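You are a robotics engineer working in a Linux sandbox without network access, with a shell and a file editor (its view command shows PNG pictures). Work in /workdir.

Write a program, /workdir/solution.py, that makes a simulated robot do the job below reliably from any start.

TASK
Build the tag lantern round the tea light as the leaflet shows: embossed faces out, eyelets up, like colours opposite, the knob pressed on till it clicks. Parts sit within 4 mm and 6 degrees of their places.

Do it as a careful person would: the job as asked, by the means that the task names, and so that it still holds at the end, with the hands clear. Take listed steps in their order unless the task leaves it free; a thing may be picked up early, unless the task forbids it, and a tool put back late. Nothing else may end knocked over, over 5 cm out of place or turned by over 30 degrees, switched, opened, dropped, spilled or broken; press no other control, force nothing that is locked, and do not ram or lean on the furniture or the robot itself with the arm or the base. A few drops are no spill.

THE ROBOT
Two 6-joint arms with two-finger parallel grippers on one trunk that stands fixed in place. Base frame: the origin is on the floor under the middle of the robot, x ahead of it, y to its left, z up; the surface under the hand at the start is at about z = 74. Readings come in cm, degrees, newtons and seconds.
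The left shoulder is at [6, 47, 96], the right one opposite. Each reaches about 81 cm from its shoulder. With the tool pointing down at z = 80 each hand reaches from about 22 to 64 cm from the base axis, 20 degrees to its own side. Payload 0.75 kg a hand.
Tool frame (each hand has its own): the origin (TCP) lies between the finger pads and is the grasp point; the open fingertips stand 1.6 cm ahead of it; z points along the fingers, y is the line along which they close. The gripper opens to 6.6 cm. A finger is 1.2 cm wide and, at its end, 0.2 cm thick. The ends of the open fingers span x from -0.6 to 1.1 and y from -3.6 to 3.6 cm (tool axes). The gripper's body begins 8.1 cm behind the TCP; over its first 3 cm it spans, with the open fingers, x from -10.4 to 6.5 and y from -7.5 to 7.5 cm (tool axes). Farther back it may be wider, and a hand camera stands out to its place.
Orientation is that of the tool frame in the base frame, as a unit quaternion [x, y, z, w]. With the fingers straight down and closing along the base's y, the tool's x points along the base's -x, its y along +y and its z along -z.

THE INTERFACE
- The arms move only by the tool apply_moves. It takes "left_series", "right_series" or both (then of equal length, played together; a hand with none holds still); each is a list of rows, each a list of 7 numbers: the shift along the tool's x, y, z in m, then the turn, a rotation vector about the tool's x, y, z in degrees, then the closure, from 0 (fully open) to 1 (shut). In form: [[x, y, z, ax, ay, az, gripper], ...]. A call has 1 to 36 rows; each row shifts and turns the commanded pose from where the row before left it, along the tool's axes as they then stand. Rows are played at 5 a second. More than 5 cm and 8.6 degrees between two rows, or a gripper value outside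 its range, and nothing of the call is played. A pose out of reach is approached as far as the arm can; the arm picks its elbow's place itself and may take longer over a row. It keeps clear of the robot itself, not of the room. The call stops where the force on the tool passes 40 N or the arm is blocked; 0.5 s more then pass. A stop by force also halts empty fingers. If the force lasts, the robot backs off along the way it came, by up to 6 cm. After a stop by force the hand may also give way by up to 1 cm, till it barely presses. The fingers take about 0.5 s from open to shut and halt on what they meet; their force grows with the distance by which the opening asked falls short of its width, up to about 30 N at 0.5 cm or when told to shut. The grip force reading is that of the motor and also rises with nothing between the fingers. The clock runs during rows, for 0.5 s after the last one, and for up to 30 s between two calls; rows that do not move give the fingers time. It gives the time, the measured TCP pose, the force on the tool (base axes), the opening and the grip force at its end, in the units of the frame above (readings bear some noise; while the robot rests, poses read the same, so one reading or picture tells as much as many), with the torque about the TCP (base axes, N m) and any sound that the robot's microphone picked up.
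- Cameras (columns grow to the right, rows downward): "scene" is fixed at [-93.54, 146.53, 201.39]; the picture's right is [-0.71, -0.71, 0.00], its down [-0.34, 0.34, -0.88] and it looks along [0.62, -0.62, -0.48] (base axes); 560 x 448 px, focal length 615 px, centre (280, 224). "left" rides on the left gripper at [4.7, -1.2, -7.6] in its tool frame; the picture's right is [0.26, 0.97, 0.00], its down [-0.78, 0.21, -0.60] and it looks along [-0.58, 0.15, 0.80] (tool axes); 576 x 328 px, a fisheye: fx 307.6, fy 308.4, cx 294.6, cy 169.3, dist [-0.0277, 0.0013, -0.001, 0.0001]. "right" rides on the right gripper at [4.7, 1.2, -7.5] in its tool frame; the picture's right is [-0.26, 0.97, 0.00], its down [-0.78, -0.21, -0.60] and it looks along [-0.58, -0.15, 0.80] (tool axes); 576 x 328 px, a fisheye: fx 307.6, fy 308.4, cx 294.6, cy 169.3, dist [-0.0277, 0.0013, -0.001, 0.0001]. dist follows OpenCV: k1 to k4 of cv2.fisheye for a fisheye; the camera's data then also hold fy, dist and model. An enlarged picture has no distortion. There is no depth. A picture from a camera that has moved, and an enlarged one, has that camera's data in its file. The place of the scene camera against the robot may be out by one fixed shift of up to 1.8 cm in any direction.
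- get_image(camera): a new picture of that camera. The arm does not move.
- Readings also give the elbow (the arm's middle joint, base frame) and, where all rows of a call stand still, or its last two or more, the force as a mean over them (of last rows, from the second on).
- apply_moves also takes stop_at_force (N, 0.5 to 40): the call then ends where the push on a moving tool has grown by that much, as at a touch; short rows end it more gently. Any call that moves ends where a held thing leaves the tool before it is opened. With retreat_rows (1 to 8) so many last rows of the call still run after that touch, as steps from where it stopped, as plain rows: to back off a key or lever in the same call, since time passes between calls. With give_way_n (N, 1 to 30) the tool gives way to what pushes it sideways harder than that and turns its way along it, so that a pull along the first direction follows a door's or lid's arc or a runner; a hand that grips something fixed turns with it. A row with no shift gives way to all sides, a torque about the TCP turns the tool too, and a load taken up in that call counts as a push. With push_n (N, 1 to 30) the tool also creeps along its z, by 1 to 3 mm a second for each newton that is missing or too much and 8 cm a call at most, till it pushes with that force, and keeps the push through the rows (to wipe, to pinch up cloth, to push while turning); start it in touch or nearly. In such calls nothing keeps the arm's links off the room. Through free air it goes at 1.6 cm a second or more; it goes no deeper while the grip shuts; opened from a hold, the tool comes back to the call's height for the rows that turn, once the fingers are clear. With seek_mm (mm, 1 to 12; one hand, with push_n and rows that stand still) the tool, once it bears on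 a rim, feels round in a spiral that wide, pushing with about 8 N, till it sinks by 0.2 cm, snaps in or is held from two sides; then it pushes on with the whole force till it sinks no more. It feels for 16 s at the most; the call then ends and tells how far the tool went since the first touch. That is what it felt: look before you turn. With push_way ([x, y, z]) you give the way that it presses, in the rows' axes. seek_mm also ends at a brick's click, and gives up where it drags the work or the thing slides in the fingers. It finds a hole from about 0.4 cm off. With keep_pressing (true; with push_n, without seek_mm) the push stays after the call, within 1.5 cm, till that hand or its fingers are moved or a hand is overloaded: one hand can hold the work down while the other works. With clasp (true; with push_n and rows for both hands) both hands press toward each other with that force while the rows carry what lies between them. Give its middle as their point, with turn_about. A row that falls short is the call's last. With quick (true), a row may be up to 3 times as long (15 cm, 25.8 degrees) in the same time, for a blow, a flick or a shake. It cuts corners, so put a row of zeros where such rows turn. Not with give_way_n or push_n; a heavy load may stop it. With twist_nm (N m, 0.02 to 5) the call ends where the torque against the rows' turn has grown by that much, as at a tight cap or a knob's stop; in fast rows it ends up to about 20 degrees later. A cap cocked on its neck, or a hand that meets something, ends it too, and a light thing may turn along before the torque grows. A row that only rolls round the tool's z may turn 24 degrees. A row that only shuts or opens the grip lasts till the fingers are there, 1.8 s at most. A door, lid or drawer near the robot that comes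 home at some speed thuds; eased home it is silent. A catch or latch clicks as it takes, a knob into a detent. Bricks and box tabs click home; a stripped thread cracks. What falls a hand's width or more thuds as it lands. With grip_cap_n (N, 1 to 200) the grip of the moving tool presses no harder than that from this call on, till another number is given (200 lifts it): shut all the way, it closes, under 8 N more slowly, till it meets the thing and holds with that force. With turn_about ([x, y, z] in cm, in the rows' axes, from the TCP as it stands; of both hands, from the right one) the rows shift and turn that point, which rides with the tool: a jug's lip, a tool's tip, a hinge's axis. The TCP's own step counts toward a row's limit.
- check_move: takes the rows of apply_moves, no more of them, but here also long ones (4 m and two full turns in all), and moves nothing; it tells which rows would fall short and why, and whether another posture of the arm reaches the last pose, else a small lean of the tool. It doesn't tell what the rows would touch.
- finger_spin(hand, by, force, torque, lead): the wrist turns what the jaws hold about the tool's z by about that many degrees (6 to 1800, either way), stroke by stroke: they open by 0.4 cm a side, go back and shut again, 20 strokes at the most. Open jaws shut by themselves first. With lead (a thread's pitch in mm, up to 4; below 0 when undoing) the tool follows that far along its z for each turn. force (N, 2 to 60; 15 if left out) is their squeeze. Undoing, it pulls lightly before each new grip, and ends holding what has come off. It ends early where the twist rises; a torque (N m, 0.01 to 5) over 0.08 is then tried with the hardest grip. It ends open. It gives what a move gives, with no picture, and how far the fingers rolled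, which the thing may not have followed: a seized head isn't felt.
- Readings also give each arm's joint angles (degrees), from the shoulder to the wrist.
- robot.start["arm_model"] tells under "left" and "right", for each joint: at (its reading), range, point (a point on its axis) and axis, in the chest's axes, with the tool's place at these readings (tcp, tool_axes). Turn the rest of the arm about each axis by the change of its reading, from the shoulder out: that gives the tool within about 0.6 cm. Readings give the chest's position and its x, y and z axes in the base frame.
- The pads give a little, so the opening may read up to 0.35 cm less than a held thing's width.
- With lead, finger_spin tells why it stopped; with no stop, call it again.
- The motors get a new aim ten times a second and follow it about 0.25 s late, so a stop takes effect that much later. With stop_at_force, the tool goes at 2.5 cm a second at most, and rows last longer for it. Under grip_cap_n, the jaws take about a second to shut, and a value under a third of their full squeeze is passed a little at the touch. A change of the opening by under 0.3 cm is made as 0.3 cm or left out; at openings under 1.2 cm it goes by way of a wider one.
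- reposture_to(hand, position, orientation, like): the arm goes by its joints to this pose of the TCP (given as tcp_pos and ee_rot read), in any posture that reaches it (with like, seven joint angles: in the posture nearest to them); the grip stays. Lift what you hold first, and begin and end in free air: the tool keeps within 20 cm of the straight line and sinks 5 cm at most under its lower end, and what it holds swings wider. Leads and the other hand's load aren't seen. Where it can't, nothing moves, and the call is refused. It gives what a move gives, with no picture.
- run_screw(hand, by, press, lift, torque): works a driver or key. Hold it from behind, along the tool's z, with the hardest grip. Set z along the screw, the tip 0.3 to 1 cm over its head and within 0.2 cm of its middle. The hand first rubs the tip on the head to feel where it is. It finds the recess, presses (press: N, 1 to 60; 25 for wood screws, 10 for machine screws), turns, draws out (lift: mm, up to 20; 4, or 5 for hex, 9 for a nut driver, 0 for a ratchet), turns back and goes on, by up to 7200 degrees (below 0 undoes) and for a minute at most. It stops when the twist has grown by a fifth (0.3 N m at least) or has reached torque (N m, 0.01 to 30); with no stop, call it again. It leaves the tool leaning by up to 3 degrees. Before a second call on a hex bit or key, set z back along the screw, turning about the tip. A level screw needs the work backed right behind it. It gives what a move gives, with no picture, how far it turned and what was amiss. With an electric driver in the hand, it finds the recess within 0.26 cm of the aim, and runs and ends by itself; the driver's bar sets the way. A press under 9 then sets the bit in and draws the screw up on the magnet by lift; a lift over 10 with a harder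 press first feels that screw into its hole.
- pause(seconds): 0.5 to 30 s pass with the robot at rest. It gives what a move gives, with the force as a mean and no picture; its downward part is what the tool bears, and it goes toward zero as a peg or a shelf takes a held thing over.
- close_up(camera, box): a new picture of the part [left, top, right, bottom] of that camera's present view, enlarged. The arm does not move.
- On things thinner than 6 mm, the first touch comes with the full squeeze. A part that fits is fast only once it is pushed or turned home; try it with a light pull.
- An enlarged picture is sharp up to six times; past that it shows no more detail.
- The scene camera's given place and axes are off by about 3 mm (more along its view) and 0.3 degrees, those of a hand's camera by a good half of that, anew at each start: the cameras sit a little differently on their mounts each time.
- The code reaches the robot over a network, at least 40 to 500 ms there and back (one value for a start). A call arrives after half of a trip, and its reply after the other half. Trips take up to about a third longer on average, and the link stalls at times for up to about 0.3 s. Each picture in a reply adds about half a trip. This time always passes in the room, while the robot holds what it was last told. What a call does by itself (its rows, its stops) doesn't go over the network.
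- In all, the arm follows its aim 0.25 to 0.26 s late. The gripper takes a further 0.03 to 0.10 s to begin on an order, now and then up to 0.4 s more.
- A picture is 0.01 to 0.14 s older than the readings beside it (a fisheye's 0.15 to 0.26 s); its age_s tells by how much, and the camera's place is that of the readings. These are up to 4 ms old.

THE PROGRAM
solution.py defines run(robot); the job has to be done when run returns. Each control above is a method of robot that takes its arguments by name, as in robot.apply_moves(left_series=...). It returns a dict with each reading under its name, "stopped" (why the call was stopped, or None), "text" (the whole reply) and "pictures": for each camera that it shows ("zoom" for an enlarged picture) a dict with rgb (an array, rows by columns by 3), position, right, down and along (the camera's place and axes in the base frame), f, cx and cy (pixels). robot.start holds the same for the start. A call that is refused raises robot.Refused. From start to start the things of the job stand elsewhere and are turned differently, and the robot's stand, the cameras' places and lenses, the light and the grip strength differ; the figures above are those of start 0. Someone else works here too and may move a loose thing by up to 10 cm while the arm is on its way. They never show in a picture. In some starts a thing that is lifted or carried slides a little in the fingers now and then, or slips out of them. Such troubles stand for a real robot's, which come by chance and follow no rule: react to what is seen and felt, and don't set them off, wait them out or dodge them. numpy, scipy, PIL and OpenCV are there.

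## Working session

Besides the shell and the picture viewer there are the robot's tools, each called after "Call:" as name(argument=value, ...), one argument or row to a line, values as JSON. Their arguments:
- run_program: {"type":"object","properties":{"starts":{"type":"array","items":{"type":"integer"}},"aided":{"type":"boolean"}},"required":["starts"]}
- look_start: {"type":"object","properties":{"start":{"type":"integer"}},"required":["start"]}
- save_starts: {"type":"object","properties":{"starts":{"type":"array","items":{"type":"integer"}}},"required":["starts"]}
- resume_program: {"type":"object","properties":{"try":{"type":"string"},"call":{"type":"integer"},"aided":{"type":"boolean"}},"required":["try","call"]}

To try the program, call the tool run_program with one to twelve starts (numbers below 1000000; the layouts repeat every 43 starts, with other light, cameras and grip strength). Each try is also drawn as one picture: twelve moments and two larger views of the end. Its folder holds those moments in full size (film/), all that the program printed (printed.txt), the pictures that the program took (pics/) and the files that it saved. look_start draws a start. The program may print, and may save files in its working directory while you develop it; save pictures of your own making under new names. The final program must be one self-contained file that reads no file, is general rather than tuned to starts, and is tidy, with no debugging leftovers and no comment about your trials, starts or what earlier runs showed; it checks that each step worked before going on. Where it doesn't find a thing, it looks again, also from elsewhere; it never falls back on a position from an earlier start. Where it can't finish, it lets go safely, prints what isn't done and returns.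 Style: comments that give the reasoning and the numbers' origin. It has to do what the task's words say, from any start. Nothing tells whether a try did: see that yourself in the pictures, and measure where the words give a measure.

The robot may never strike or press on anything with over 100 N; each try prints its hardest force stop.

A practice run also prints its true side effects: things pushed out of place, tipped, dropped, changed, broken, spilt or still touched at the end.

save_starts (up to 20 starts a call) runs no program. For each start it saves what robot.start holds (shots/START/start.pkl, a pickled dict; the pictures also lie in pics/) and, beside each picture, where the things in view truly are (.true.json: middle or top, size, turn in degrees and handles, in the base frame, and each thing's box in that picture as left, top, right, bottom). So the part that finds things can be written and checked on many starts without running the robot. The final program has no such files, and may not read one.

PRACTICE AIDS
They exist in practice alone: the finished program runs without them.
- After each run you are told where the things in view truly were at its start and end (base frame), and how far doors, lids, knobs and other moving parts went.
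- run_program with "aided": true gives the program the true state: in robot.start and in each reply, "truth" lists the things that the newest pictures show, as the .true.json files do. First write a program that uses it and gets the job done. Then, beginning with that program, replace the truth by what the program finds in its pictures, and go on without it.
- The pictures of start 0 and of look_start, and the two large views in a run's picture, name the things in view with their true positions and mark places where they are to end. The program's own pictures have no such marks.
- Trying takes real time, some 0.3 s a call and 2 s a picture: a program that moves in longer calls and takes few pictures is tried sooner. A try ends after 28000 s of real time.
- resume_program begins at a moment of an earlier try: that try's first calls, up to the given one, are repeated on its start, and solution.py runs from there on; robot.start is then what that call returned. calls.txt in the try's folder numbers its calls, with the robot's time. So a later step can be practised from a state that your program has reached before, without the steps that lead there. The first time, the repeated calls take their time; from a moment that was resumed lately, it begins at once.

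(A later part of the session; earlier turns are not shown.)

```bash
cd /workdir; cat src/p70_build.py src/p80_run.py
```

```text
# ======================================================================================
# Building the lantern.
# ======================================================================================

# How a part goes in. `low` are its points that enter first and `depth` is how far they go below the
# rim; it counts as in once it is within `slack` of that. The other hand watches at `slant` from the
# vertical. Afterwards the part has `play` (cm and degrees, as a body's doubt) in its seat.
Joint = collections.namedtuple("Joint", "grips low depth slack slant play")
TAG_JOINT = Joint(tag_grips, box_corners((0,), (-2.7, 2.7), (0,)), POST_LENGTH - SOCKET_DEPTH, 0.45, 55,
                  (0.04, 0.06, 0.02, 0.4, 0.3, 0.5))
JOINTS = {
    TEA_LIGHT: Joint(tea_light_grips, circle(1.9, 0, sides=4), RECESS_DEPTH, 0.33, 60, (0.05, 0.05, 0.02, 0.3, 0.3, 0)),
    POST: Joint(post_grips, square(0.8, 0), SOCKET_DEPTH, 0.7, 58, (0.02, 0.02, 0.02, 0.5, 0.5, 0.7)),
    PINK_TAG: TAG_JOINT,
    TEAL_TAG: TAG_JOINT,
    FRAME: Joint(frame_grips, np.array(CORNERS), PIN_LENGTH, 0.35, 70, (0.15, 0.15, 0.03, 0.3, 0.3, 1.0)),
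    ROOF: Joint(roof_grips, square(2.1, -SPIGOT_DEPTH), SPIGOT_DEPTH, 0.4, 70, (0.15, 0.15, 0.03, 0.3, 0.3, 1.5)),
    KNOB: Joint(knob_grips, np.array([[0, 0, -1.1]]), PIN_LENGTH, 0.4, 75, (0.03, 0.03, 0.1, 0.5, 0.5, 0)),
}

# These go in by one corner: drawn in, it finds the hole even when 2 mm off, and pushed to the wall
# it guides the rest. Waypoints are (that corner's height over the rim, inset, tilt).
FUNNELS = {
    TEA_LIGHT: [(0.3, 0.15, 10), (-0.18, 0.15, 10), (-0.2, -0.1, 10), (-0.45, -0.1, 2), (-0.7, 0, 0)],
    POST: [(0.3, 0.25, 8), (-0.25, 0.25, 8), (-0.3, -0.1, 8), (-0.6, -0.12, 5), (-1.1, -0.12, 1), (-1.9, -0.1, 0)],
    ROOF: [(0.3, 0.25, 4), (-0.2, 0.25, 4), (-0.25, -0.1, 4), (-0.6, -0.1, 1), (-1.25, 0, 0)],
}


def clear_height(part):
    """How far over its seat a part is 1.1 cm clear of the rim, or for a tag, of the posts' pins."""
    return JOINTS[part.shape].depth + 1.1 + PIN_LENGTH * (part.name == "tag")


class Builder(Hands):
    def build(self):
        self.survey()
        self.bring_foot_near()
        self.set_tea_light()
        self.set_posts()
        self.set_tags()
        self.set_frame()
        self.set_roof()
        self.set_knob()

    def undone(self):
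        needed = collections.Counter({"tea light": 1, "post": 4, "tag": 4, "frame": 1, "roof": 1, "knob": 1})
        missing = needed - collections.Counter(part.name for part in self.built)
        return [f"{name} ({count} to go)" for name, count in missing.items()] + ["the knob's click"]

    def clear_hands(self):
        """Parks both hands; what one still holds is first laid down on a free spot."""
        for arm in sorted((self.right, self.left), key=lambda arm: arm.held is None):
            for step in (self.put_down, self.park):
                try:
                    step(arm)
                except Trouble as trouble:
                    print(f"Clearing the {arm.side} hand: {trouble}.")

    def building_place(self, without=()):
        """Where both arms reach every side of the lantern: near the table's front, a little to the
        right, since the right arm must stand upright over the tags. The way there must be free."""
        foot = self.foot
        others = [body for body in self.things if body not in (foot, *without)]
        front = max(35.0, self.table_front + 6)
        places = [foot.T] + [upright((front + dx, y, foot.at[2]), yaw_of(foot.T) + wrap(yaw - yaw_of(foot.T), 90))
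                             for dx, y, yaw in itertools.product((0, 2, 4, 7, 10), range(-8, 5), (-5, 10, 25))]

        def cost(T):
            x = max(T[0, 3], front)
            return (((x - front) / 2.5) ** 2 + ((T[1, 3] + 6 + 0.4 * (x - 35)) / 3) ** 2
                    + (wrap(yaw_of(T) - 10, 90) / 15) ** 2 - 0.7 * (T is foot.T))

        return next((T for T in sorted(places, key=cost) if self.foot_can_slide(T, others)), foot.T)

    def foot_can_slide(self, goal, others):
        """Whether the foot passes these things with 1 cm to spare, or as much as it has now."""
        others = [(body.shape, body.world) for body in others]
        need = min(1.0, self.room([(FOOT, self.foot.T)], others, -9) - 0.1)
        way = [between(self.foot.T, goal, part) for part in np.linspace(1, 0.1, 10)]
        return all(self.room([(FOOT, T)], others, need) >= need for T in way)

    def clear_site(self):
        """Lays aside the loose parts that keep the foot more than 1.5 cm from its best place."""
        loose = {self.roof: self.right, self.tea_light: self.left, self.frame: self.left}
        best = self.building_place(loose)

        def is_aside(part):
            return not self.worker.held and self.foot_can_slide(best, [part])

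        for part, arm in loose.items():
            if np.linalg.norm(difference(self.building_place(), best)[:2]) > 1.5 and not is_aside(part):
                if self.knob not in self.things:  # nothing may be laid on it
                    with contextlib.suppress(Trouble):
                        self.find(self.right, self.knob)
                self.keep_trying(arm, part, lambda: is_aside(part) or self.lay_anew(arm, part, [Body(best)]))

    def bring_foot_near(self):
        foot = self.foot
        for _ in range(5):
            self.clear_site()
            goal = self.building_place()
            if goal is foot.T:
                return
            seats = [(4 * (1 - part), between(foot.T, goal, part)) for part in (1, 0.5)]
            for arm in (self.right, self.left):
                plan = self.plan(arm, foot, foot_grips(), lambda _: seats, 4)
                if plan:
                    break
            else:
                return
            grip, width, seat = plan
            self.park(self.other(arm))
            try:
                self.take(arm, foot, grip, width)
                arm.line(seat @ grip, step=1.0, free=False)
                self.let_go(arm)
            except Trouble as trouble:
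                print(f"foot: {trouble}; looking again")
                arm.release()
                self.back_off(arm)
            self.find_lantern(arm)

    def find_lantern(self, arm):
        """Looks where the foot now stands, with all that is built on it; it always lies flat on the table."""
        foot, look = self.foot, LOOKS[FOOT]
        believed = foot.T = upright([*foot.at[:2], TABLE_Z + FOOT_HEIGHT], yaw_of(foot.T))
        foot.doubt = np.array([1.0, 1.0, 0, 0, 0, 6])
        height = outline(*self.built)[:, 2].max() - foot.at[2]
        round_about = [(make_blocks(((-13, 13), (-13, 13), (-3, height))), believed)]
        for swing in (0, 30, -30):
            azimuth = bearing(foot.at - arm.shoulder) + swing
            self.travel(arm, self.viewpoint(arm, outline(foot), 27 + height / 2, 42, [azimuth], round_about))
            overview = self.overview(arm)
            score = patches([overview], look.test, look.width, [look.height])
            for place in [foot.at[:2]] + peaks(score * around(foot.at, 16), 2):
                view, hand = self.picture(arm, outline(*self.built) + [*(place - foot.at[:2]), 0], 3), arm.hand.T
                starts = [upright([*place, believed[2, 3]], yaw_of(believed) + yaw) for yaw in (0, 15, -15, 30, -30, 45)]
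                best_of(foot, starts, lambda: Fit([view], self.landmarks, [foot]).search(1.3).run().support()[0])
                if Fit([view], self.landmarks, [foot, arm.hand]).run().merit(20, 60) > ENOUGH_SUPPORT:
                    foot.T = foot.T @ upright((0, 0, 0), -90 * round(wrap(yaw_of(foot.T) - yaw_of(believed)) / 90))
                    return
                foot.T, arm.hand.T = believed, hand
        raise Lost(foot)

    def set_tea_light(self):
        self.fit(self.left, self.tea_light, self.foot, spun(pose(-RECESS_DEPTH * UP), 20), [self.foot])

    def set_posts(self):
        """The far sockets come first, so that no post stands in the hand's way."""
        shoulder = self.left.shoulder
        sockets = sorted(CORNERS, key=lambda corner: -np.linalg.norm(apply(self.foot.T, corner) - shoulder))
        for corner in sockets:
            seats = spun(pose(corner - SOCKET_DEPTH * UP), 90)
            # Posts that were stood aside go first. One that is far off may suit only a nearer socket.
            spare = sorted((post for post in self.posts if post not in self.built),
                           key=lambda post: (post.parent is not None, post.at[1]))
            post = next((post for post in spare if self.plan_fitting(self.left, post, self.foot, seats)), spare[0])
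            self.fit(self.left, post, self.foot, seats, [self.foot])

    def set_tags(self):
        """Pink first, as in the leaflet. The second of a colour goes opposite the first."""
        sides = [0, 90, 180, 270]
        for kind in (PINK_TAG, TEAL_TAG):
            allowed = sides
            pair = [tag for tag in self.tags if tag.shape is kind]
            for tag in sorted(pair, key=lambda tag: -np.linalg.norm(tag.at - self.right.shoulder)):
                if tag not in self.built:
                    self.fit(self.right, tag, self.foot, [upright(PITCH * heading(side), side) for side in allowed], self.posts)
                side = round(yaw_of(tag.T) / 90) % 4 * 90
                sides, allowed = [other for other in sides if other != side], [(side + 180) % 360]

    def set_frame(self):
        self.fit(self.left, self.frame, self.foot, spun(pose((POST_LENGTH - SOCKET_DEPTH) * UP), 90), self.posts)

    def set_roof(self):
        self.fit(self.right, self.roof, self.frame, spun(pose(FRAME_HEIGHT * UP), 90), [self.frame])

    def set_knob(self):
        self.forget(self.knob)  # with the tags gone, it shows better which end has the hole
        self.fit(self.right, self.knob, self.roof, spun(pose((CUPOLA_TOP + 1.1) * UP), 30), [self.roof])
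        for _ in range(5):
            if self.link.clicked:
                return
            try:
                self.press_knob(self.right)
            except Trouble as trouble:
                print(f"knob: {trouble}; trying again")
                self.back_off(self.right)
        if not self.link.clicked:
            raise Trouble("the knob is on its pin but has not clicked")

    def press_knob(self, arm):
        """With the shut fingertips, since between them it would slide at about the 15 N that it needs.
        The push grows by some 1.5 N a step, until the click or well short of the robot's 40 N limit."""
        knob, top = self.knob, apply(self.knob.world, 1.1 * UP)
        toward = min(range(-180, 180, 30), key=lambda way: abs(wrap(way - bearing(top - arm.shoulder))))
        self.park(self.other(arm))
        self.travel(arm, tips(top + 3.5 * UP, toward, 0))
        arm.grip(0)
        for height in (1.0, 0.4):
            fit = Fit(self.pictures(arm, outline(knob)), self.landmarks + [knob], [arm.hand]).search(2).run()
            if fit.support(self.roof)[0] < 0.4:
                raise Lost(self.roof)
            arm.correct(arm.hand.T)
            arm.line(tips(top + height * UP, toward, 0))
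        arm.settle(tips(top + 0.4 * UP, toward, 0), 0.12)
        arm.line(tips(top - 0.2 * UP, toward, 0), step=0.3, free=False)
        joints = arm.joints()
        for depth in np.arange(0.8, 6.5, 0.3):
            stopped = arm.bear_down(joints, depth)["stopped"]
            slid = np.linalg.norm(difference(arm.pose(), arm.pose(joints))[:2]) > 0.5
            if self.link.clicked or stopped or slid or arm.reading("contact_force")[2] > 33:
                break
        arm.bear_down(arm.joints(), 0)
        arm.line(shifted(arm.pose(), 4 * UP), step=0.8, free=False)

    def fit(self, arm, part, parent, seats, base):
        """Brings a part to one of its `seats`, which are given in the frame of the `parent`."""
        self.keep_trying(arm, part, lambda: self.place(arm, part, parent, seats, base))

    def keep_trying(self, arm, part, step):
        """Repeats a step with a part, which lies on this arm's side, until it tells that it has worked."""
        trouble, self.stale = None, []
        for _ in range(12):
            try:
                if trouble:
                    self.recover(part, trouble)
                trouble = None
                if part not in self.things:
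                    self.find(arm, part)
                if step():
                    return
            except Trouble as new:
                print(f"{part.name}: {new}; trying again")
                trouble = new
        raise Trouble(f"the {part.name} could not be put in its place")

    def place(self, usual, part, parent, seats, base):
        """One go at it, from wherever the part is, and by the other arm if the usual one can't;
        tells whether the part then sits in its seat."""
        joint, self.link.clicked = JOINTS[part.shape], False
        arms = self.free_arms(usual)
        for arm in arms:
            plan = self.plan_fitting(arm, part, parent, seats)
            if plan:
                break
        else:
            self.make_way(arms[0], part, parent, seats)
            return False
        grip, width, chosen = plan
        seat = Body(inverse(parent.world) @ chosen, parent=parent)
        self.park(self.other(arm))
        if not arm.held:
            self.take(arm, part, grip, width)
            self.lift(arm)
        self.insert(arm, joint, seat, [body for body in base if np.linalg.norm((body.at - seat.at)[:2]) < 5])
        self.let_go(arm)
        part.attach(parent)
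        if not (self.link.clicked or self.confirm(arm, part, seat)):
            return False
        part.T, part.doubt, self.seats[part] = seat.T, np.array(joint.play, float), seat.T
        self.built.append(part)
        return True

    def plan_fitting(self, arm, part, parent, seats, without=()):
        offers = [(0, parent.world @ seat) for seat in seats]
        return self.plan(arm, part, JOINTS[part.shape].grips(), lambda _: offers, clear_height(part) + 1.6, without)

    def make_way(self, arm, part, parent, seats):
        """No grip suits both ends of the way. If spare posts are in the hand's way they are stood
        aside, so that the leaflet's order is kept; else the part itself is laid anew."""
        spare = [post for post in self.posts if post in self.things and post not in self.built + [part]]
        for count in range(1, 0 if arm.held else 4):
            for posts in itertools.combinations(spare, count):
                if self.plan_fitting(arm, part, parent, seats, posts):
                    return self.lay_anew(self.left, posts[0], [part] + [post for post in spare if post is not posts[0]])
        self.lay_anew(arm, part)

    def recover(self, part, trouble):
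        """Backs off, lays down what is held in vain, and looks for whatever was lost."""
        lost, arm = trouble.part if isinstance(trouble, Lost) else None, self.worker
        if isinstance(trouble, Slipped):
            self.link.call("pause", seconds=3)  # it may still roll
        self.stale.append(self.last_look)
        self.park(self.other(arm))
        self.back_off(arm)
        if arm.held is not part:
            self.put_down(arm)
        if lost is self.foot:
            self.park(arm)
            self.find_lantern(self.other(arm))
        elif lost and lost is arm.held:
            self.find_in_hand(arm)
        elif lost in self.things:
            self.forget(lost)
            self.find(arm, lost)

    def aim(self, seat, base):
        """The seat's pose; posts lean a little in their sockets, and what goes on them must follow their tops."""
        posts = [post for post in base if post.shape is POST]
        if not posts:
            return seat.world
        tops = np.array([apply(post.T, POST_LENGTH * UP)[:2] for post in posts]) @ [1, 1j]
        sockets = np.array([PITCH * np.sign(post.T[:2, 3]) for post in posts]) @ [1, 1j]
        shift, yaw = tops.mean() - sockets.mean(), np.angle(np.vdot(sockets - sockets.mean(), tops - tops.mean()))
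        return self.foot.world @ pose(seat.T[:3, 3] + [shift.real, shift.imag, 0], turn([0, 0, yaw / RAD]) @ seat.T[:3, :3])

    def insert(self, arm, joint, seat, base):
        """Measures the held part over its seat and puts it in; after a miss it lifts it and measures anew."""
        part = arm.held
        focus = self.focus(part, seat, joint)
        clear = clear_height(part)

        def station(height):
            return arm.carrying(self.aim(seat, base) @ pose(height * UP))

        self.travel(arm, station(clear + 1.3))
        arm.line(station(clear))
        # The watching hand must see what the other can't: a tag's face and edge, and along the line that closes on the knob.
        azimuths = {"tag": yaw_of(seat.world) + np.array([45, 135, -45, -135]),
                    "knob": bearing(station(0)[:3, 1]) + np.array([0, 180])}.get(part.name)
        stations = [station(height) for height in (0, joint.depth, clear + 3)]
        self.watch(arm, focus, joint.slant, azimuths, stations)
        for misses in range(8):
            if azimuths is None and misses in (2, 4, 6):  # a view measures poorly along its own line, so try another
                with contextlib.suppress(Trouble):
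                    last = bearing(seat.at - self.other(arm).camera.at)
                    self.watch(arm, focus, joint.slant, [last - 35, last + 35], stations)
            self.measure(arm, base, focus)
            try:
                if self.enter(arm, joint, seat, base, focus, misses):
                    return
            except Slipped:
                return  # it may have dropped right in; the pictures will tell
            arm.line(shifted(arm.pose(), (clear - 0.5 - self.height(part, seat)) * UP), step=0.4, free=False)
        raise Trouble(f"the {part.name} won't go in")

    def height(self, part, seat):
        return part.at[2] - seat.at[2]

    def enter(self, arm, joint, seat, base, focus, misses):
        """One try at the last centimetres; tells whether the part went down into its seat."""
        if arm.held.shape in FUNNELS:
            return self.ease_in(arm, joint, seat, base, focus, misses)
        return (self.slide_in if arm.held.name == "tag" else self.lower_on)(arm, joint, seat, base, focus)

    def ease_in(self, arm, joint, seat, base, focus, misses):
        """The corner toward the shoulder goes in first: that tilt brings the wrist nearer. The joints'
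        friction may swallow the push to the wall, so that grows by 0.7 mm with each miss."""
        part, more = arm.held, 0.07 * min(misses, 3)
        low = min(joint.low.round(6), key=lambda point: np.linalg.norm(apply(seat.world, point) - arm.shoulder))

        def stations():
            return [arm.carrying(entering(seat.world, low, joint.depth + over, inset - more * (inset < 0), tilt))
                    for over, inset, tilt in FUNNELS[part.shape]]

        arm.line(stations()[0])
        self.measure(arm, base, focus)
        arm.settle(stations()[0], 0.05, point=apply(arm.pads.T @ part.T, low))
        arm.line(*stations()[1:], step=0.25, free=False)
        return self.height(part, seat) < joint.slack

    def pass_rim(self, arm, joint, seat, base, focus, within, depth):
        """Lines the part up over the rim, measures it again from there, and dips it `depth` deep."""
        def rim():
            return self.aim(seat, base) @ pose(joint.depth * UP)

        arm.line(arm.carrying(shifted(rim(), max(0.4, self.height(arm.held, seat) - joint.depth - 0.5) * UP)))
        arm.line(arm.carrying(shifted(rim(), 0.3 * UP)), free=False)
        self.measure(arm, base, focus)
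        self.line_up(arm, rim(), joint.low, within)
        self.dip(arm, self.height(arm.held, seat) - joint.depth + depth)
        short = self.height(arm.held, seat) - joint.depth + depth
        if depth / 2 < short < depth - 0.15:
            self.dip(arm, short + 0.3)  # 3 mm more, or 2 N: it follows if only the shoulder's friction held it back
        return joint.depth - self.height(arm.held, seat) > depth / 2

    def slide_in(self, arm, joint, seat, base, focus):
        """A tag has 0.6 mm to spare across its grooves and 1 mm along, and is checked twice on its way.
        With a corner on a post it would swing in the fingers, which shows right after the dip. Beside a
        groove it can still go down by splaying the posts, and would wedge 1 cm over the foot; 7 cm in,
        such posts stand 5 mm too far apart at the top, and still have play in their sockets."""
        tag = arm.held

        def runs_true():
            self.measure(arm, base, focus, pushed=True)
            tops = np.array([apply(inverse(tag.world) @ post.world, (POST_LENGTH - 1) * UP)[:2] for post in base])
            return tilt_of(tag.world) < 4 and np.abs(tops[:, 0]).max() < 0.22 and np.ptp(tops[:, 1]) < 2 * PITCH + 0.31

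        if not (self.pass_rim(arm, joint, seat, base, focus, (0.035, 0.08), 0.8) and runs_true()):
            return False
        arm.creep(*[arm.carrying(seat.world @ pose((joint.depth - deep) * UP)) for deep in (1.6, 2.4, 3.3, 4.4, 5.6, 7)])
        if not runs_true():
            return False
        arm.line(arm.carrying(seat.world @ pose(0.1 * UP)), step=0.4, free=False)
        return self.height(tag, seat) < joint.slack + 0.2

    def lower_on(self, arm, joint, seat, base, focus):
        """The pins' cones find the frame's holes from 2.5 mm off, the knob's from 1.3 mm. A part that
        comes to rest on a tip is nudged a few times, too lightly to shift the lantern."""
        part = arm.held
        self.pass_rim(arm, joint, seat, base, focus, (0.05, 0.05), 0.5)
        for _ in range(5):
            if self.height(part, seat) < joint.depth - 0.25:
                arm.line(arm.carrying(self.aim(seat, base) @ pose(-0.15 * UP)), step=0.25, free=False)
                break
            arm.line(arm.carrying(self.aim(seat, base) @ pose((joint.depth - 0.4) * UP)), free=False)
        return self.height(part, seat) < joint.slack or self.link.clicked

    def focus(self, part, seat, joint):
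        """Points round the rim that the part must pass."""
        rim = joint.low[0, 2] + joint.depth
        wide = {"tag": (0.8, 3.9), "frame": (3.9, 3.9), "roof": (4.0, 4.0), "tea light": (2.2, 2.2)}.get(part.name, (1.4, 1.4))
        x, y = (np.linspace(-half, half, int(half) + 2) for half in wide)
        return apply(seat.world, box_corners(x, y, (rim + 0.05, rim + 2.2)))

    def confirm(self, arm, part, seat):
        """Whether the part, let go, sits in its seat: that explains the pictures as well as any pose
        near by, or else the best pose is within 3 mm and 4 degrees of it."""
        other, points, shares = self.other(arm), outline(part), []
        views = self.side_views(other, points) + self.pictures(arm, points)
        Fit(views, self.landmarks, [arm.hand]).run()
        for T, doubt in ((seat.T, JOINTS[part.shape].play), (part.T, (0.25, 0.25, 0.25, 2.5, 2.5, 2.5))):
            part.T, part.doubt = T, np.array(doubt, float)
            Fit(views, [part], [part]).run()
            shares.append(Fit(views, self.landmarks + [part], [part, arm.hand, other.hand]).polish().support(part)[0])
        if max(shares) < 0.35:
            raise Lost(part)
        # Of a tag in its grooves only the top shows well, and that but to 6 mm. One that has
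        # missed a groove is 9 mm aside (half a post and half a tag), or wedged 1 cm too high.
        is_tag = part.name == "tag"
        top = pose(TAG_HEIGHT * UP * is_tag)
        miss = inverse(seat.world @ top) @ part.world @ top
        miss[2, 3] = max(miss[2, 3], 0)  # it can't have sunk into its seat
        askew = max(tilt_of(miss) * (not is_tag), abs(yaw_of(miss)) * (part.shape not in (TEA_LIGHT, KNOB)))
        return shares[0] > max(0.6, 0.95 * shares[1]) or (np.linalg.norm(miss[:3, 3]) < 0.3 + 0.35 * is_tag and askew < 4)


def run(robot):
    builder = Builder(robot)
    try:
        builder.build()
        print("The lantern is built.")
    except Trouble as trouble:
        print(f"Stopped: {trouble}. Not done: {', '.join(builder.undone())}.")
    builder.clear_hands()
```

```bash
cd /workdir; cat src/p60_job.py
```

```text
# ======================================================================================
# Grips and seats. A grip is the tool's pose in the part's frame.
# ======================================================================================

def tips(at, toward, lean, roll=0.0):
    """The tool's pose with the middle between the fingers' ends at a point."""
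    return tool(at, toward, lean, roll) @ pose([-np.mean(FINGER_END[0]), 0, -FINGER_END[2]])


def low_tips(at, toward, lean):
    """The same with the fingers' lower corners at that point's height."""
    return tips(at + np.ptp(FINGER_END[0]) / 2 * np.sin(lean * RAD) * UP, toward, lean)


def foot_grips():
    """One finger in the recess, the other against a side or, if need be, a corner."""
    for side, lean, way in itertools.product(range(0, 360, 45), (0, 15, 30, 40), (90, -90)):
        outside = 5.0 if side % 90 == 0 else 7.0
        middle = heading(side) * (outside + 1.9) / 2 - (RECESS_DEPTH - 0.05) * UP
        yield (lean / 40) ** 2 + (side % 90 > 0), low_tips(middle, side + way, lean), outside - 1.9


def tea_light_grips():
    for toward, lean in itertools.product(range(0, 360, 20), (0, 15, 30, 45)):
        yield abs(lean - 15) / 40, low_tips(1.05 * UP, toward, lean), 3.8


def post_grips():
    """The more the hand leans, the lower it must grip for its camera to see the post's lower end."""
    for toward, (lean, height) in itertools.product(range(0, 360, 90), ((10, 8.5), (20, 6.2), (30, 4.7), (40, 3.7))):
        yield abs(lean - 20) / 40, tool(height * UP, toward, lean), 1.6


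def tag_grips():
    """By the faces, near the top, so that the fingers end between the posts."""
    for toward, lean, roll in itertools.product((90, -90), (0, 10, 20, 30), (0, 180)):
        if lean or not roll:
            yield lean / 30, tips((TAG_HEIGHT - 2.3) * UP + heading(toward) * lean / 40, toward, lean, roll), 0.2


def frame_grips():
    """Across one of the four bars."""
    for side, lean, way in itertools.product(range(0, 360, 90), (0, 15, 30, 40), (90, -90)):
        middle = 3.35 * heading(side) + heading(side + way) * lean / 60 + 0.25 * UP
        yield abs(lean - 15) / 50, low_tips(middle, side + way, lean), 2.3


def roof_grips():
    """By the cupola."""
    for toward, lean in itertools.product(range(0, 360, 90), (0, 10, 20, 30, 40)):
        yield lean / 50, low_tips(2.2 * UP, toward, lean), 2.85


def knob_grips(leans=(0, 10, 20, 30)):
    """Across the ball, square to its axis; the fingers end 0.5 cm past its middle."""
    for toward, lean in itertools.product(range(0, 360, 30), leans):
        yield abs(wrap(lean, 180)) / 30, tips(0.2 * UP, toward, lean) @ pose([0, 0, 0.5]), 2.0


def resting(shape, R, spot):
    """The pose of a shape that is turned by R and lies on the ground with its middle over a spot."""
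    middle, corners = R @ (shape.low + shape.high) / 2, shape.corners @ R.T
    return pose(spot - np.r_[middle[:2], corners[:, 2].min()], R)


def any_lean(grips, leans):
    """Grips at any of these leans, all at the same cost."""
    return lambda: ((0, *rest) for _, *rest in grips(leans))


# For laying a part down anew: its grips, and the tilts at which it may be let go, with their costs.
TURNING = {KNOB: (any_lean(knob_grips, range(-170, 181, 10)), {0: 0, 10: 0.5, 90: 5, 100: 5.5}),
           POST: (post_grips, {0: 0}), TEA_LIGHT: (tea_light_grips, {0: 0}),
           FRAME: (frame_grips, {0: 0}), ROOF: (roof_grips, {0: 0})}


def entering(seat, low, height, inset=0.0, tilt=0.0):
    """A part's pose on the way to its seat. Its point `low` is `height` above its place and drawn
    `inset` toward the middle, and the part is tilted so that this point goes in first."""
    outward = np.sign(low) * [1, 1, 0]
    return seat @ pose(low - inset * outward + height * UP, turn(np.cross(UP, outward) * tilt)) @ pose(-low)


def splayed(post, tag):
    """Poses of a post that leans away from a tag by all of its play, which is about 2.3 degrees."""
    away = bearing(post[:3, 3] - tag[:3, 3])
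    return [pose(post[:3, 3], turn(2.3 * heading(away + 90 + aside)) @ post[:3, :3]) for aside in (-25, 0, 25)]


def spun(T, step):
    return [T @ upright((0, 0, 0), yaw) for yaw in range(0, 360, step)]


def in_view(arm, points):
    local = apply(inverse(arm.camera.world), points)
    pixels = project(arm.lens, local)
    return points[(local[:, 2] > 1) & ((pixels > 6) & (pixels < HAND_PICTURE - 6)).all(1)]


def outline(*bodies):
    return np.vstack([apply(body.world, body.shape.dots) for body in bodies])


def open_for(width):
    """Fingers that come at a part leave it 0.9 cm on either side."""
    return round(min(width + 1.8, 6.5), 1)


def stand_off(part, grip, opening):
    """How far behind a grip the open fingers are well clear of the part, though 1 cm out."""
    hand = make_hand(opening)
    return next((back for back in (6, 8, 10) if gap_between(hand, grip @ pose([0, 0, -back]), part.shape, np.eye(4)) > 1.6), 11)


# ======================================================================================
# Handling: taking a part, measuring it over its seat, letting go.
# ======================================================================================

class Hands(Survey):
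    def __init__(self, robot):
        super().__init__(robot)
        self.built, self.seats = [self.foot], {}
        self.worker = self.right  # the arm that last reached for something

    @property
    def landmarks(self):
        """What gives the lantern's place best: tags mirror their surroundings, and hide the tea light."""
        return [body for body in self.built if body.shape in (FOOT, POST, FRAME, ROOF)]

    def free_arms(self, usual):
        """The arms that may go on with a part: the one that holds it, or else both, the usual one first."""
        return [self.worker] if self.worker.held else [usual, self.other(usual)]

    def plan(self, arm, part, grips, seats, rise, without=()):
        """The grip, its width and the seat that suit best, or None. `seats` gives (cost, pose)
        pairs for a grip, and the part must come from `rise` above its seat."""
        obstacles = self.obstacles(arm, [part, *without])

        def options():
            for cost, grip, width in [(0, inverse(arm.pads.T @ part.T), arm.reading("opening"))] if arm.held else grips:
                T, opening, shut = part.world @ grip, open_for(width), round(width, 1)
                taking = [] if arm.held else [(T, opening), (shifted(T, 4 * UP), shut),
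                                              (T @ pose([0, 0, -stand_off(part, grip, opening)]), opening)]
                if taking and (T[2, 2] > -0.3 or not self.choose(arm, [(0, taking, True)], obstacles)):
                    continue
                for more, seat in seats(grip):
                    T, loose = seat @ grip, round(min(width + 1.2, 6.5), 1)
                    if T[2, 2] < -0.3:
                        leaving = [(T, loose), (T @ pose([0, 0, -5]), loose), (shifted(T, rise * UP), shut)]
                        yield cost + more, taking + leaving, grip, width, seat

        return self.choose(arm, options(), obstacles)

    def take(self, arm, part, grip, width):
        """Comes at a part along the fingers, looking twice on the way, and shuts them on it."""
        self.worker = arm
        arm.grip(open_for(width))
        far = stand_off(part, grip, open_for(width))
        # A tag hardly shows edge-on, so the first look at it is from before its face.
        aside = 4.0 * part.world[:3, 0] * (part.name == "tag")
        self.travel(arm, shifted(part.world @ grip @ pose([0, 0, -far]), aside))
        on_board = part.parent is not None and part.parent.name == "board"
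        views, free = [], [part, part.parent] if on_board else [part]
        part.doubt = np.array([0.05, 0.05, 0.02, 0.7, 0.7, 1.5] if on_board else [0.3, 0.3, 0.15, 2, 2, 3])
        for way, enough in (((far, far - 3.5), 0.35), ((0,), 0.2)):
            for view in views:  # so short a move is read to about 0.5 mm, which joins the views
                view.camera.parent.attach(arm.hand)
                view.camera.parent.doubt = np.array([0.05, 0.05, 0.05, 0.2, 0.2, 0.2])
            views.append(self.picture(arm, in_view(arm, outline(part)), 1.2))
            fit = Fit(views, [part], free + [view.camera.parent for view in views])
            fit.run() if len(views) == 1 else fit.search(0.3).polish()
            if Fit(views[-1:], [part], free).support()[0] < enough:
                raise Lost(part)
            arm.correct(arm.hand.T)
            arm.line(*[part.world @ grip @ pose([0, 0, -back]) for back in way])
        arm.settle(part.world @ grip, 0.1)
        if not width - 0.5 < arm.grip(0) < width + 0.35:
            raise Lost(part)
        arm.hold(part, grip)

    def lift(self, arm):
        """Straight up, until the part is clear of its holder, in which it may rub."""
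        part, obstacles = arm.held, self.obstacles(arm)
        rise = next((up for up in range(3, 14) if self.room([(part.shape, shifted(part.world, up * UP))], obstacles) > 0.5), 4)
        arm.line(shifted(arm.pose(), rise * UP), step=0.8, free=False)
        arm.line(shifted(arm.pose(), UP))

    def let_go(self, arm):
        arm.release()
        arm.grip(min(arm.reading("opening") + 1.3, 6.5))
        arm.line(arm.pose() @ pose([0, 0, -5]), step=1.0)

    def back_off(self, arm):
        """Out of whatever the hand was doing: upward with what it holds, else back along the open fingers."""
        if not arm.held:
            arm.grip(min(arm.reading("opening") + 1.5, 6.5))
        for _ in range(5):
            T = shifted(arm.pose(), 3 * UP) if arm.held else arm.pose() @ pose([0, 0, -4])
            if self.room(arm.bodies(), self.obstacles(arm)) > 2 or arm.posture(T) is None:
                return
            arm.line(T, step=0.8, free=False)

    def spare_spots(self, arm, part, radius, shun):
        """Free places to lay a part down, flat for 4 cm round, near it and at the arm's easiest reach.
        A hand needs 13 cm to work round the lantern, and round whatever else is to be shunned."""
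        disc = Shape().solid(round_stack((radius + 1, 0.3), (radius + 1, 3), sides=12), edges=False)
        obstacles, spots = self.obstacles(arm, [part]), []
        for x, y in itertools.product(np.arange(self.table_front + radius + 4, 60, 3), range(-47, 44, 3)):
            heights = {self.ground(point) for point in circle(min(radius + 1, 4), 0, (x, y), 8)}
            spot = np.array([x, y, max(heights)])
            if len(heights) == 1 and self.room([(disc, pose(spot))], obstacles, 0.1) > 0.1:
                crowding = sum(max(0, 13 + radius + 4 * (body is self.foot) - np.linalg.norm((spot - body.at)[:2]))
                               for body in (self.foot, *shun))
                reach = abs(np.linalg.norm((spot - arm.shoulder)[:2]) - 42)
                spots.append((np.linalg.norm(spot - part.at) / 3 + reach + 3 * crowding, spot))
        return [spot for _, spot in sorted(spots, key=lambda rated: rated[0])[:8]]

    def lay_anew(self, user, part, shun=()):
        """Lays a part where and how the arm that is to use it takes it more easily: upright if it will
        stand so, else lying with its lower end away from the shoulder, since a hand leans best that way."""
        if part.name == "tag":
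            return self.regrip_tag(user, part)
        grips, tilts = TURNING[part.shape]
        if part.shape is KNOB and not self.worker.held:  # it is round, so any grip whose closing line is level will do
            part.T = pose(part.at, turn([0, 0, bearing(part.T[:3, 2])]) @ turn([0, tilt_of(part.T), 0]))
        size = part.shape.high - part.shape.low
        spots = {tilt: self.spare_spots(user, part, np.linalg.norm(size if tilt else size[:2]) / 2, shun) for tilt in tilts}

        def seats(grip):
            level = turn([0, 0, 90 - bearing(grip[:3, 1])])
            for (tilt, cost), yaw, way in itertools.product(tilts.items(), range(0, 360, 30), (1, -1)):
                R = turn([0, 0, yaw]) @ turn([0, way * tilt, 0]) @ level
                for rank, spot in enumerate(spots[tilt] if tilt or way > 0 else []):
                    astray = abs(wrap(bearing(-R[:, 2]) - bearing(spot - user.shoulder))) * (tilt > 45)
                    yield cost + astray / 20 + rank / 20, resting(part.shape, R, spot)

        for arm in self.free_arms(user):
            plan = self.plan(arm, part, grips(), seats, 3)
            if plan:
                break
        else:
            raise Trouble(f"no grip on the {part.name} is free and within reach")
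        grip, width, seat = plan
        self.park(self.other(arm))
        if not arm.held:
            self.take(arm, part, grip, width)
            self.lift(arm)
        self.set_down(arm, seat)
        self.let_go(arm)
        if tilt_of(seat) < 1:
            part.T = upright([*part.at[:2], seat[2, 3]], yaw_of(part.T))
        elif not self.inspect(arm, part, part.middle[:2]):
            raise Lost(part)

    def regrip_tag(self, arm, tag):
        """A tag won't stand alone. If the grip on it is awkward it is set on its edge, where it leans on
        the loosened fingers while they turn upright along it, and shut again."""
        if not arm.held:
            raise Trouble("no grip on the tag is free and within reach")
        old = inverse(arm.pads.T @ tag.T)
        new = min((grip for cost, grip, _ in tag_grips() if cost == 0), key=lambda grip: np.linalg.norm(grip - old))
        seats = [(rank / 20, upright(spot, yaw)) for rank, spot in enumerate(self.spare_spots(arm, tag, 4, []))
                 for yaw in range(0, 360, 20)]
        plans = [(cost, [(shifted(seat @ grip, up * UP), 1.2) for grip in (old, new) for up in (0, 3)], seat)
                 for cost, seat in seats]
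        seat, = self.choose(arm, plans, self.obstacles(arm)) or [None]
        if seat is None:
            raise Trouble("there is no place to take the tag anew")
        self.park(self.other(arm))
        self.set_down(arm, seat)
        arm.release()
        arm.grip(0.7)
        arm.line(seat @ new, step=0.4)
        if arm.grip(0) < 0.05:
            raise Lost(tag)
        arm.hold(tag, new)
        arm.line(shifted(arm.pose(), 3 * UP))

    def set_down(self, arm, seat):
        """Brings the held part to rest on the ground; the last 2.5 mm are the arm's doubt of its height."""
        self.travel(arm, arm.carrying(shifted(seat, 3 * UP)))
        arm.line(arm.carrying(shifted(seat, 0.4 * UP)), step=0.6)
        arm.line(arm.carrying(shifted(seat, -0.25 * UP)), step=0.25, free=False)

    def put_down(self, arm):
        """Sets a held part down just as it is held, on a free spot if there's a way to one."""
        part = arm.held
        if part is None:
            return
        for spot in self.spare_spots(arm, part, np.linalg.norm(part.shape.high - part.shape.low) / 2, []):
            with contextlib.suppress(Trouble):
                if arm.held:
                    self.set_down(arm, resting(part.shape, part.world[:3, :3], spot))
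                break
        self.let_go(arm)

    def pictures(self, arm, focus):
        """Two enlarged pictures: the focus with what surrounds it, and the focus alone."""
        wide = outline(*self.built, *[arm.held for arm in (self.left, self.right) if arm.held])
        wide = np.vstack([focus, wide[np.linalg.norm(wide - focus.mean(0), axis=1) < 9]])
        return [self.picture(arm, points) for points in (in_view(arm, wide), in_view(arm, focus)) if len(points) > 1]

    def watch(self, arm, focus, slant, azimuths, stations):
        """Sends the other hand to look at the focus, out of the way of this one's `stations`.
        From 20 cm, some 8 cm show between its fingers; the roof is wider."""
        other = self.other(arm)
        extra = [body for T in stations for body in arm.bodies(arm.reach(T))]
        sight = [(body.shape, body.world) for body in self.things if body is not self.foot] + arm.bodies()[:2]
        distance = 24 if arm.held.shape is ROOF else 20
        self.travel(other, self.viewpoint(other, focus, distance, slant, azimuths, extra, sight))

    def side_views(self, other, focus):
        """Pictures by the watching hand, laid on the lantern, which a touch may have shifted a little."""
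        views, foot = self.pictures(other, focus), self.foot
        foot.doubt = np.array([0.3, 0.3, 0, 0, 0, 1.2])
        free = [foot, other.hand] + [body for body in (self.frame, self.roof) if body in self.built]
        start, tries = [body.T for body in free], []
        for scale in (1.3, 3, 0.7, 5):
            Fit(views, self.landmarks, free[:2]).search(scale).run()
            tries.append((Fit(views, self.landmarks, free).polish().support()[0], [body.T for body in free]))
            put(free, start)
            if tries[-1][0] > 0.65:
                break
        share, poses = max(tries, key=lambda tried: tried[0])
        if share < 0.45:
            raise Lost(foot)
        put(free, poses)
        other.correct(other.hand.T)
        return views

    def measure(self, arm, base, focus, pushed=False):
        """Finds the held part against the `base` that is to take it, in the pictures of both hands.

        Posts stand all but straight, unless the part may have `pushed` them aside."""
        held, other, loose = arm.held, self.other(arm), [body for body in base if body is not self.foot]
        put(self.seats, self.seats.values())
        side, own = self.side_views(other, focus), self.pictures(arm, focus)
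        views, both = own + side, self.landmarks + [held]
        start = arm.hand.T, arm.pads.T
        for scale in (1, 3):  # the wider search is for a part that has slid in the fingers
            arm.hand.T, arm.pads.T = start
            Fit(own, [held], [arm.pads]).search(scale).search(0.3).polish()
            Fit(views, both, [arm.hand]).search(1.6).search(0.4)
            Fit(views, [held], [arm.pads]).search(0.7 * scale).polish()
            for body in loose:
                if pushed or body.shape is not POST:
                    starts = [self.seats[body], *splayed(self.seats[body], inverse(self.foot.world) @ held.world) * pushed]
                    best_of(body, starts, lambda: Fit(views, [body], [body]).search(2).search(1).polish().support()[0])
            fit = Fit(views, both, [arm.pads, arm.hand, other.hand] + loose).polish((6, 4, 3, 3))
            if fit.support(held)[0] > 0.45:
                arm.correct(arm.hand.T)
                return fit
        arm.hand.T, arm.pads.T = start
        raise Lost(held)

    def find_in_hand(self, arm):
        """The held part has swung in the fingers. The other hand looks at it from the side, and
        every pivot about the line on which they close is tried."""
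        part, other = arm.held, self.other(arm)
        middle = np.array([0.3, 0, 0.8])  # of the pads
        pivots = [pose(middle, turn([0, angle, 0])) @ pose(-middle) for angle in range(-60, 61, 10)]
        points = np.vstack([apply(arm.pose() @ pivot @ part.T, part.shape.dots) for pivot in pivots[3:10:3]])[::5]
        sight = [(body.shape, body.world) for body in self.things if body is not part]
        azimuths = bearing(arm.pose()[:3, 1]) + np.array([20, -20, 160, -160])
        self.travel(other, self.viewpoint(other, points, 26, 65, azimuths, sight=sight))
        views = [self.picture(hand, in_view(hand, points), 1.5) for hand in (arm, other)]
        start = other.hand.T

        def attempt():
            merit = Fit(views, [part], [arm.pads, other.hand]).search(2.5).run().merit(20, 80)
            other.hand.T = start
            return merit

        best_of(arm.pads, pivots, attempt)

    def line_up(self, arm, goal, points, within):
        """Hovers 3 mm over a pose of the held part, so that a dip of the shoulder alone would bring
        its `points` there `within` so many cm along its x and y. Elbow and wrist stick and then jump
        by 1 or 2 mm: it takes some tries, and while the part goes in they had better rest."""
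        grip, middle = arm.pads.T @ arm.held.T, points.mean(0)
        z, point = apply(goal, middle)[2], apply(grip, middle)
        aim = arm.dipped(arm.reach(arm.carrying(goal)), point, z + 0.3)
        rested = False
        for attempt in range(24):
            joints = arm.joints()
            miss = apply(inverse(goal) @ arm.pose(arm.dipped(joints, point, z)) @ grip, points) - points
            high_enough = 0.1 < apply(arm.pose(), point)[2] - z < 0.6
            good = high_enough and (np.abs(miss[:, :2]) < np.add(within, 0.003 * attempt)).all()
            if good and rested:
                break
            rested = good
            arm.follow([joints if good else np.r_[aim[0], joints[1], aim[2:]] if high_enough else aim])

    def dip(self, arm, depth):
        """Lowers the held part by the shoulder alone."""
        point = (arm.pads.T @ arm.held.T)[:3, 3]
        joints = arm.joints()
        arm.follow([arm.dipped(joints, point, arm.held.at[2] - depth * part) for part in (0.25, 0.5, 0.75, 1)], free=False)
```

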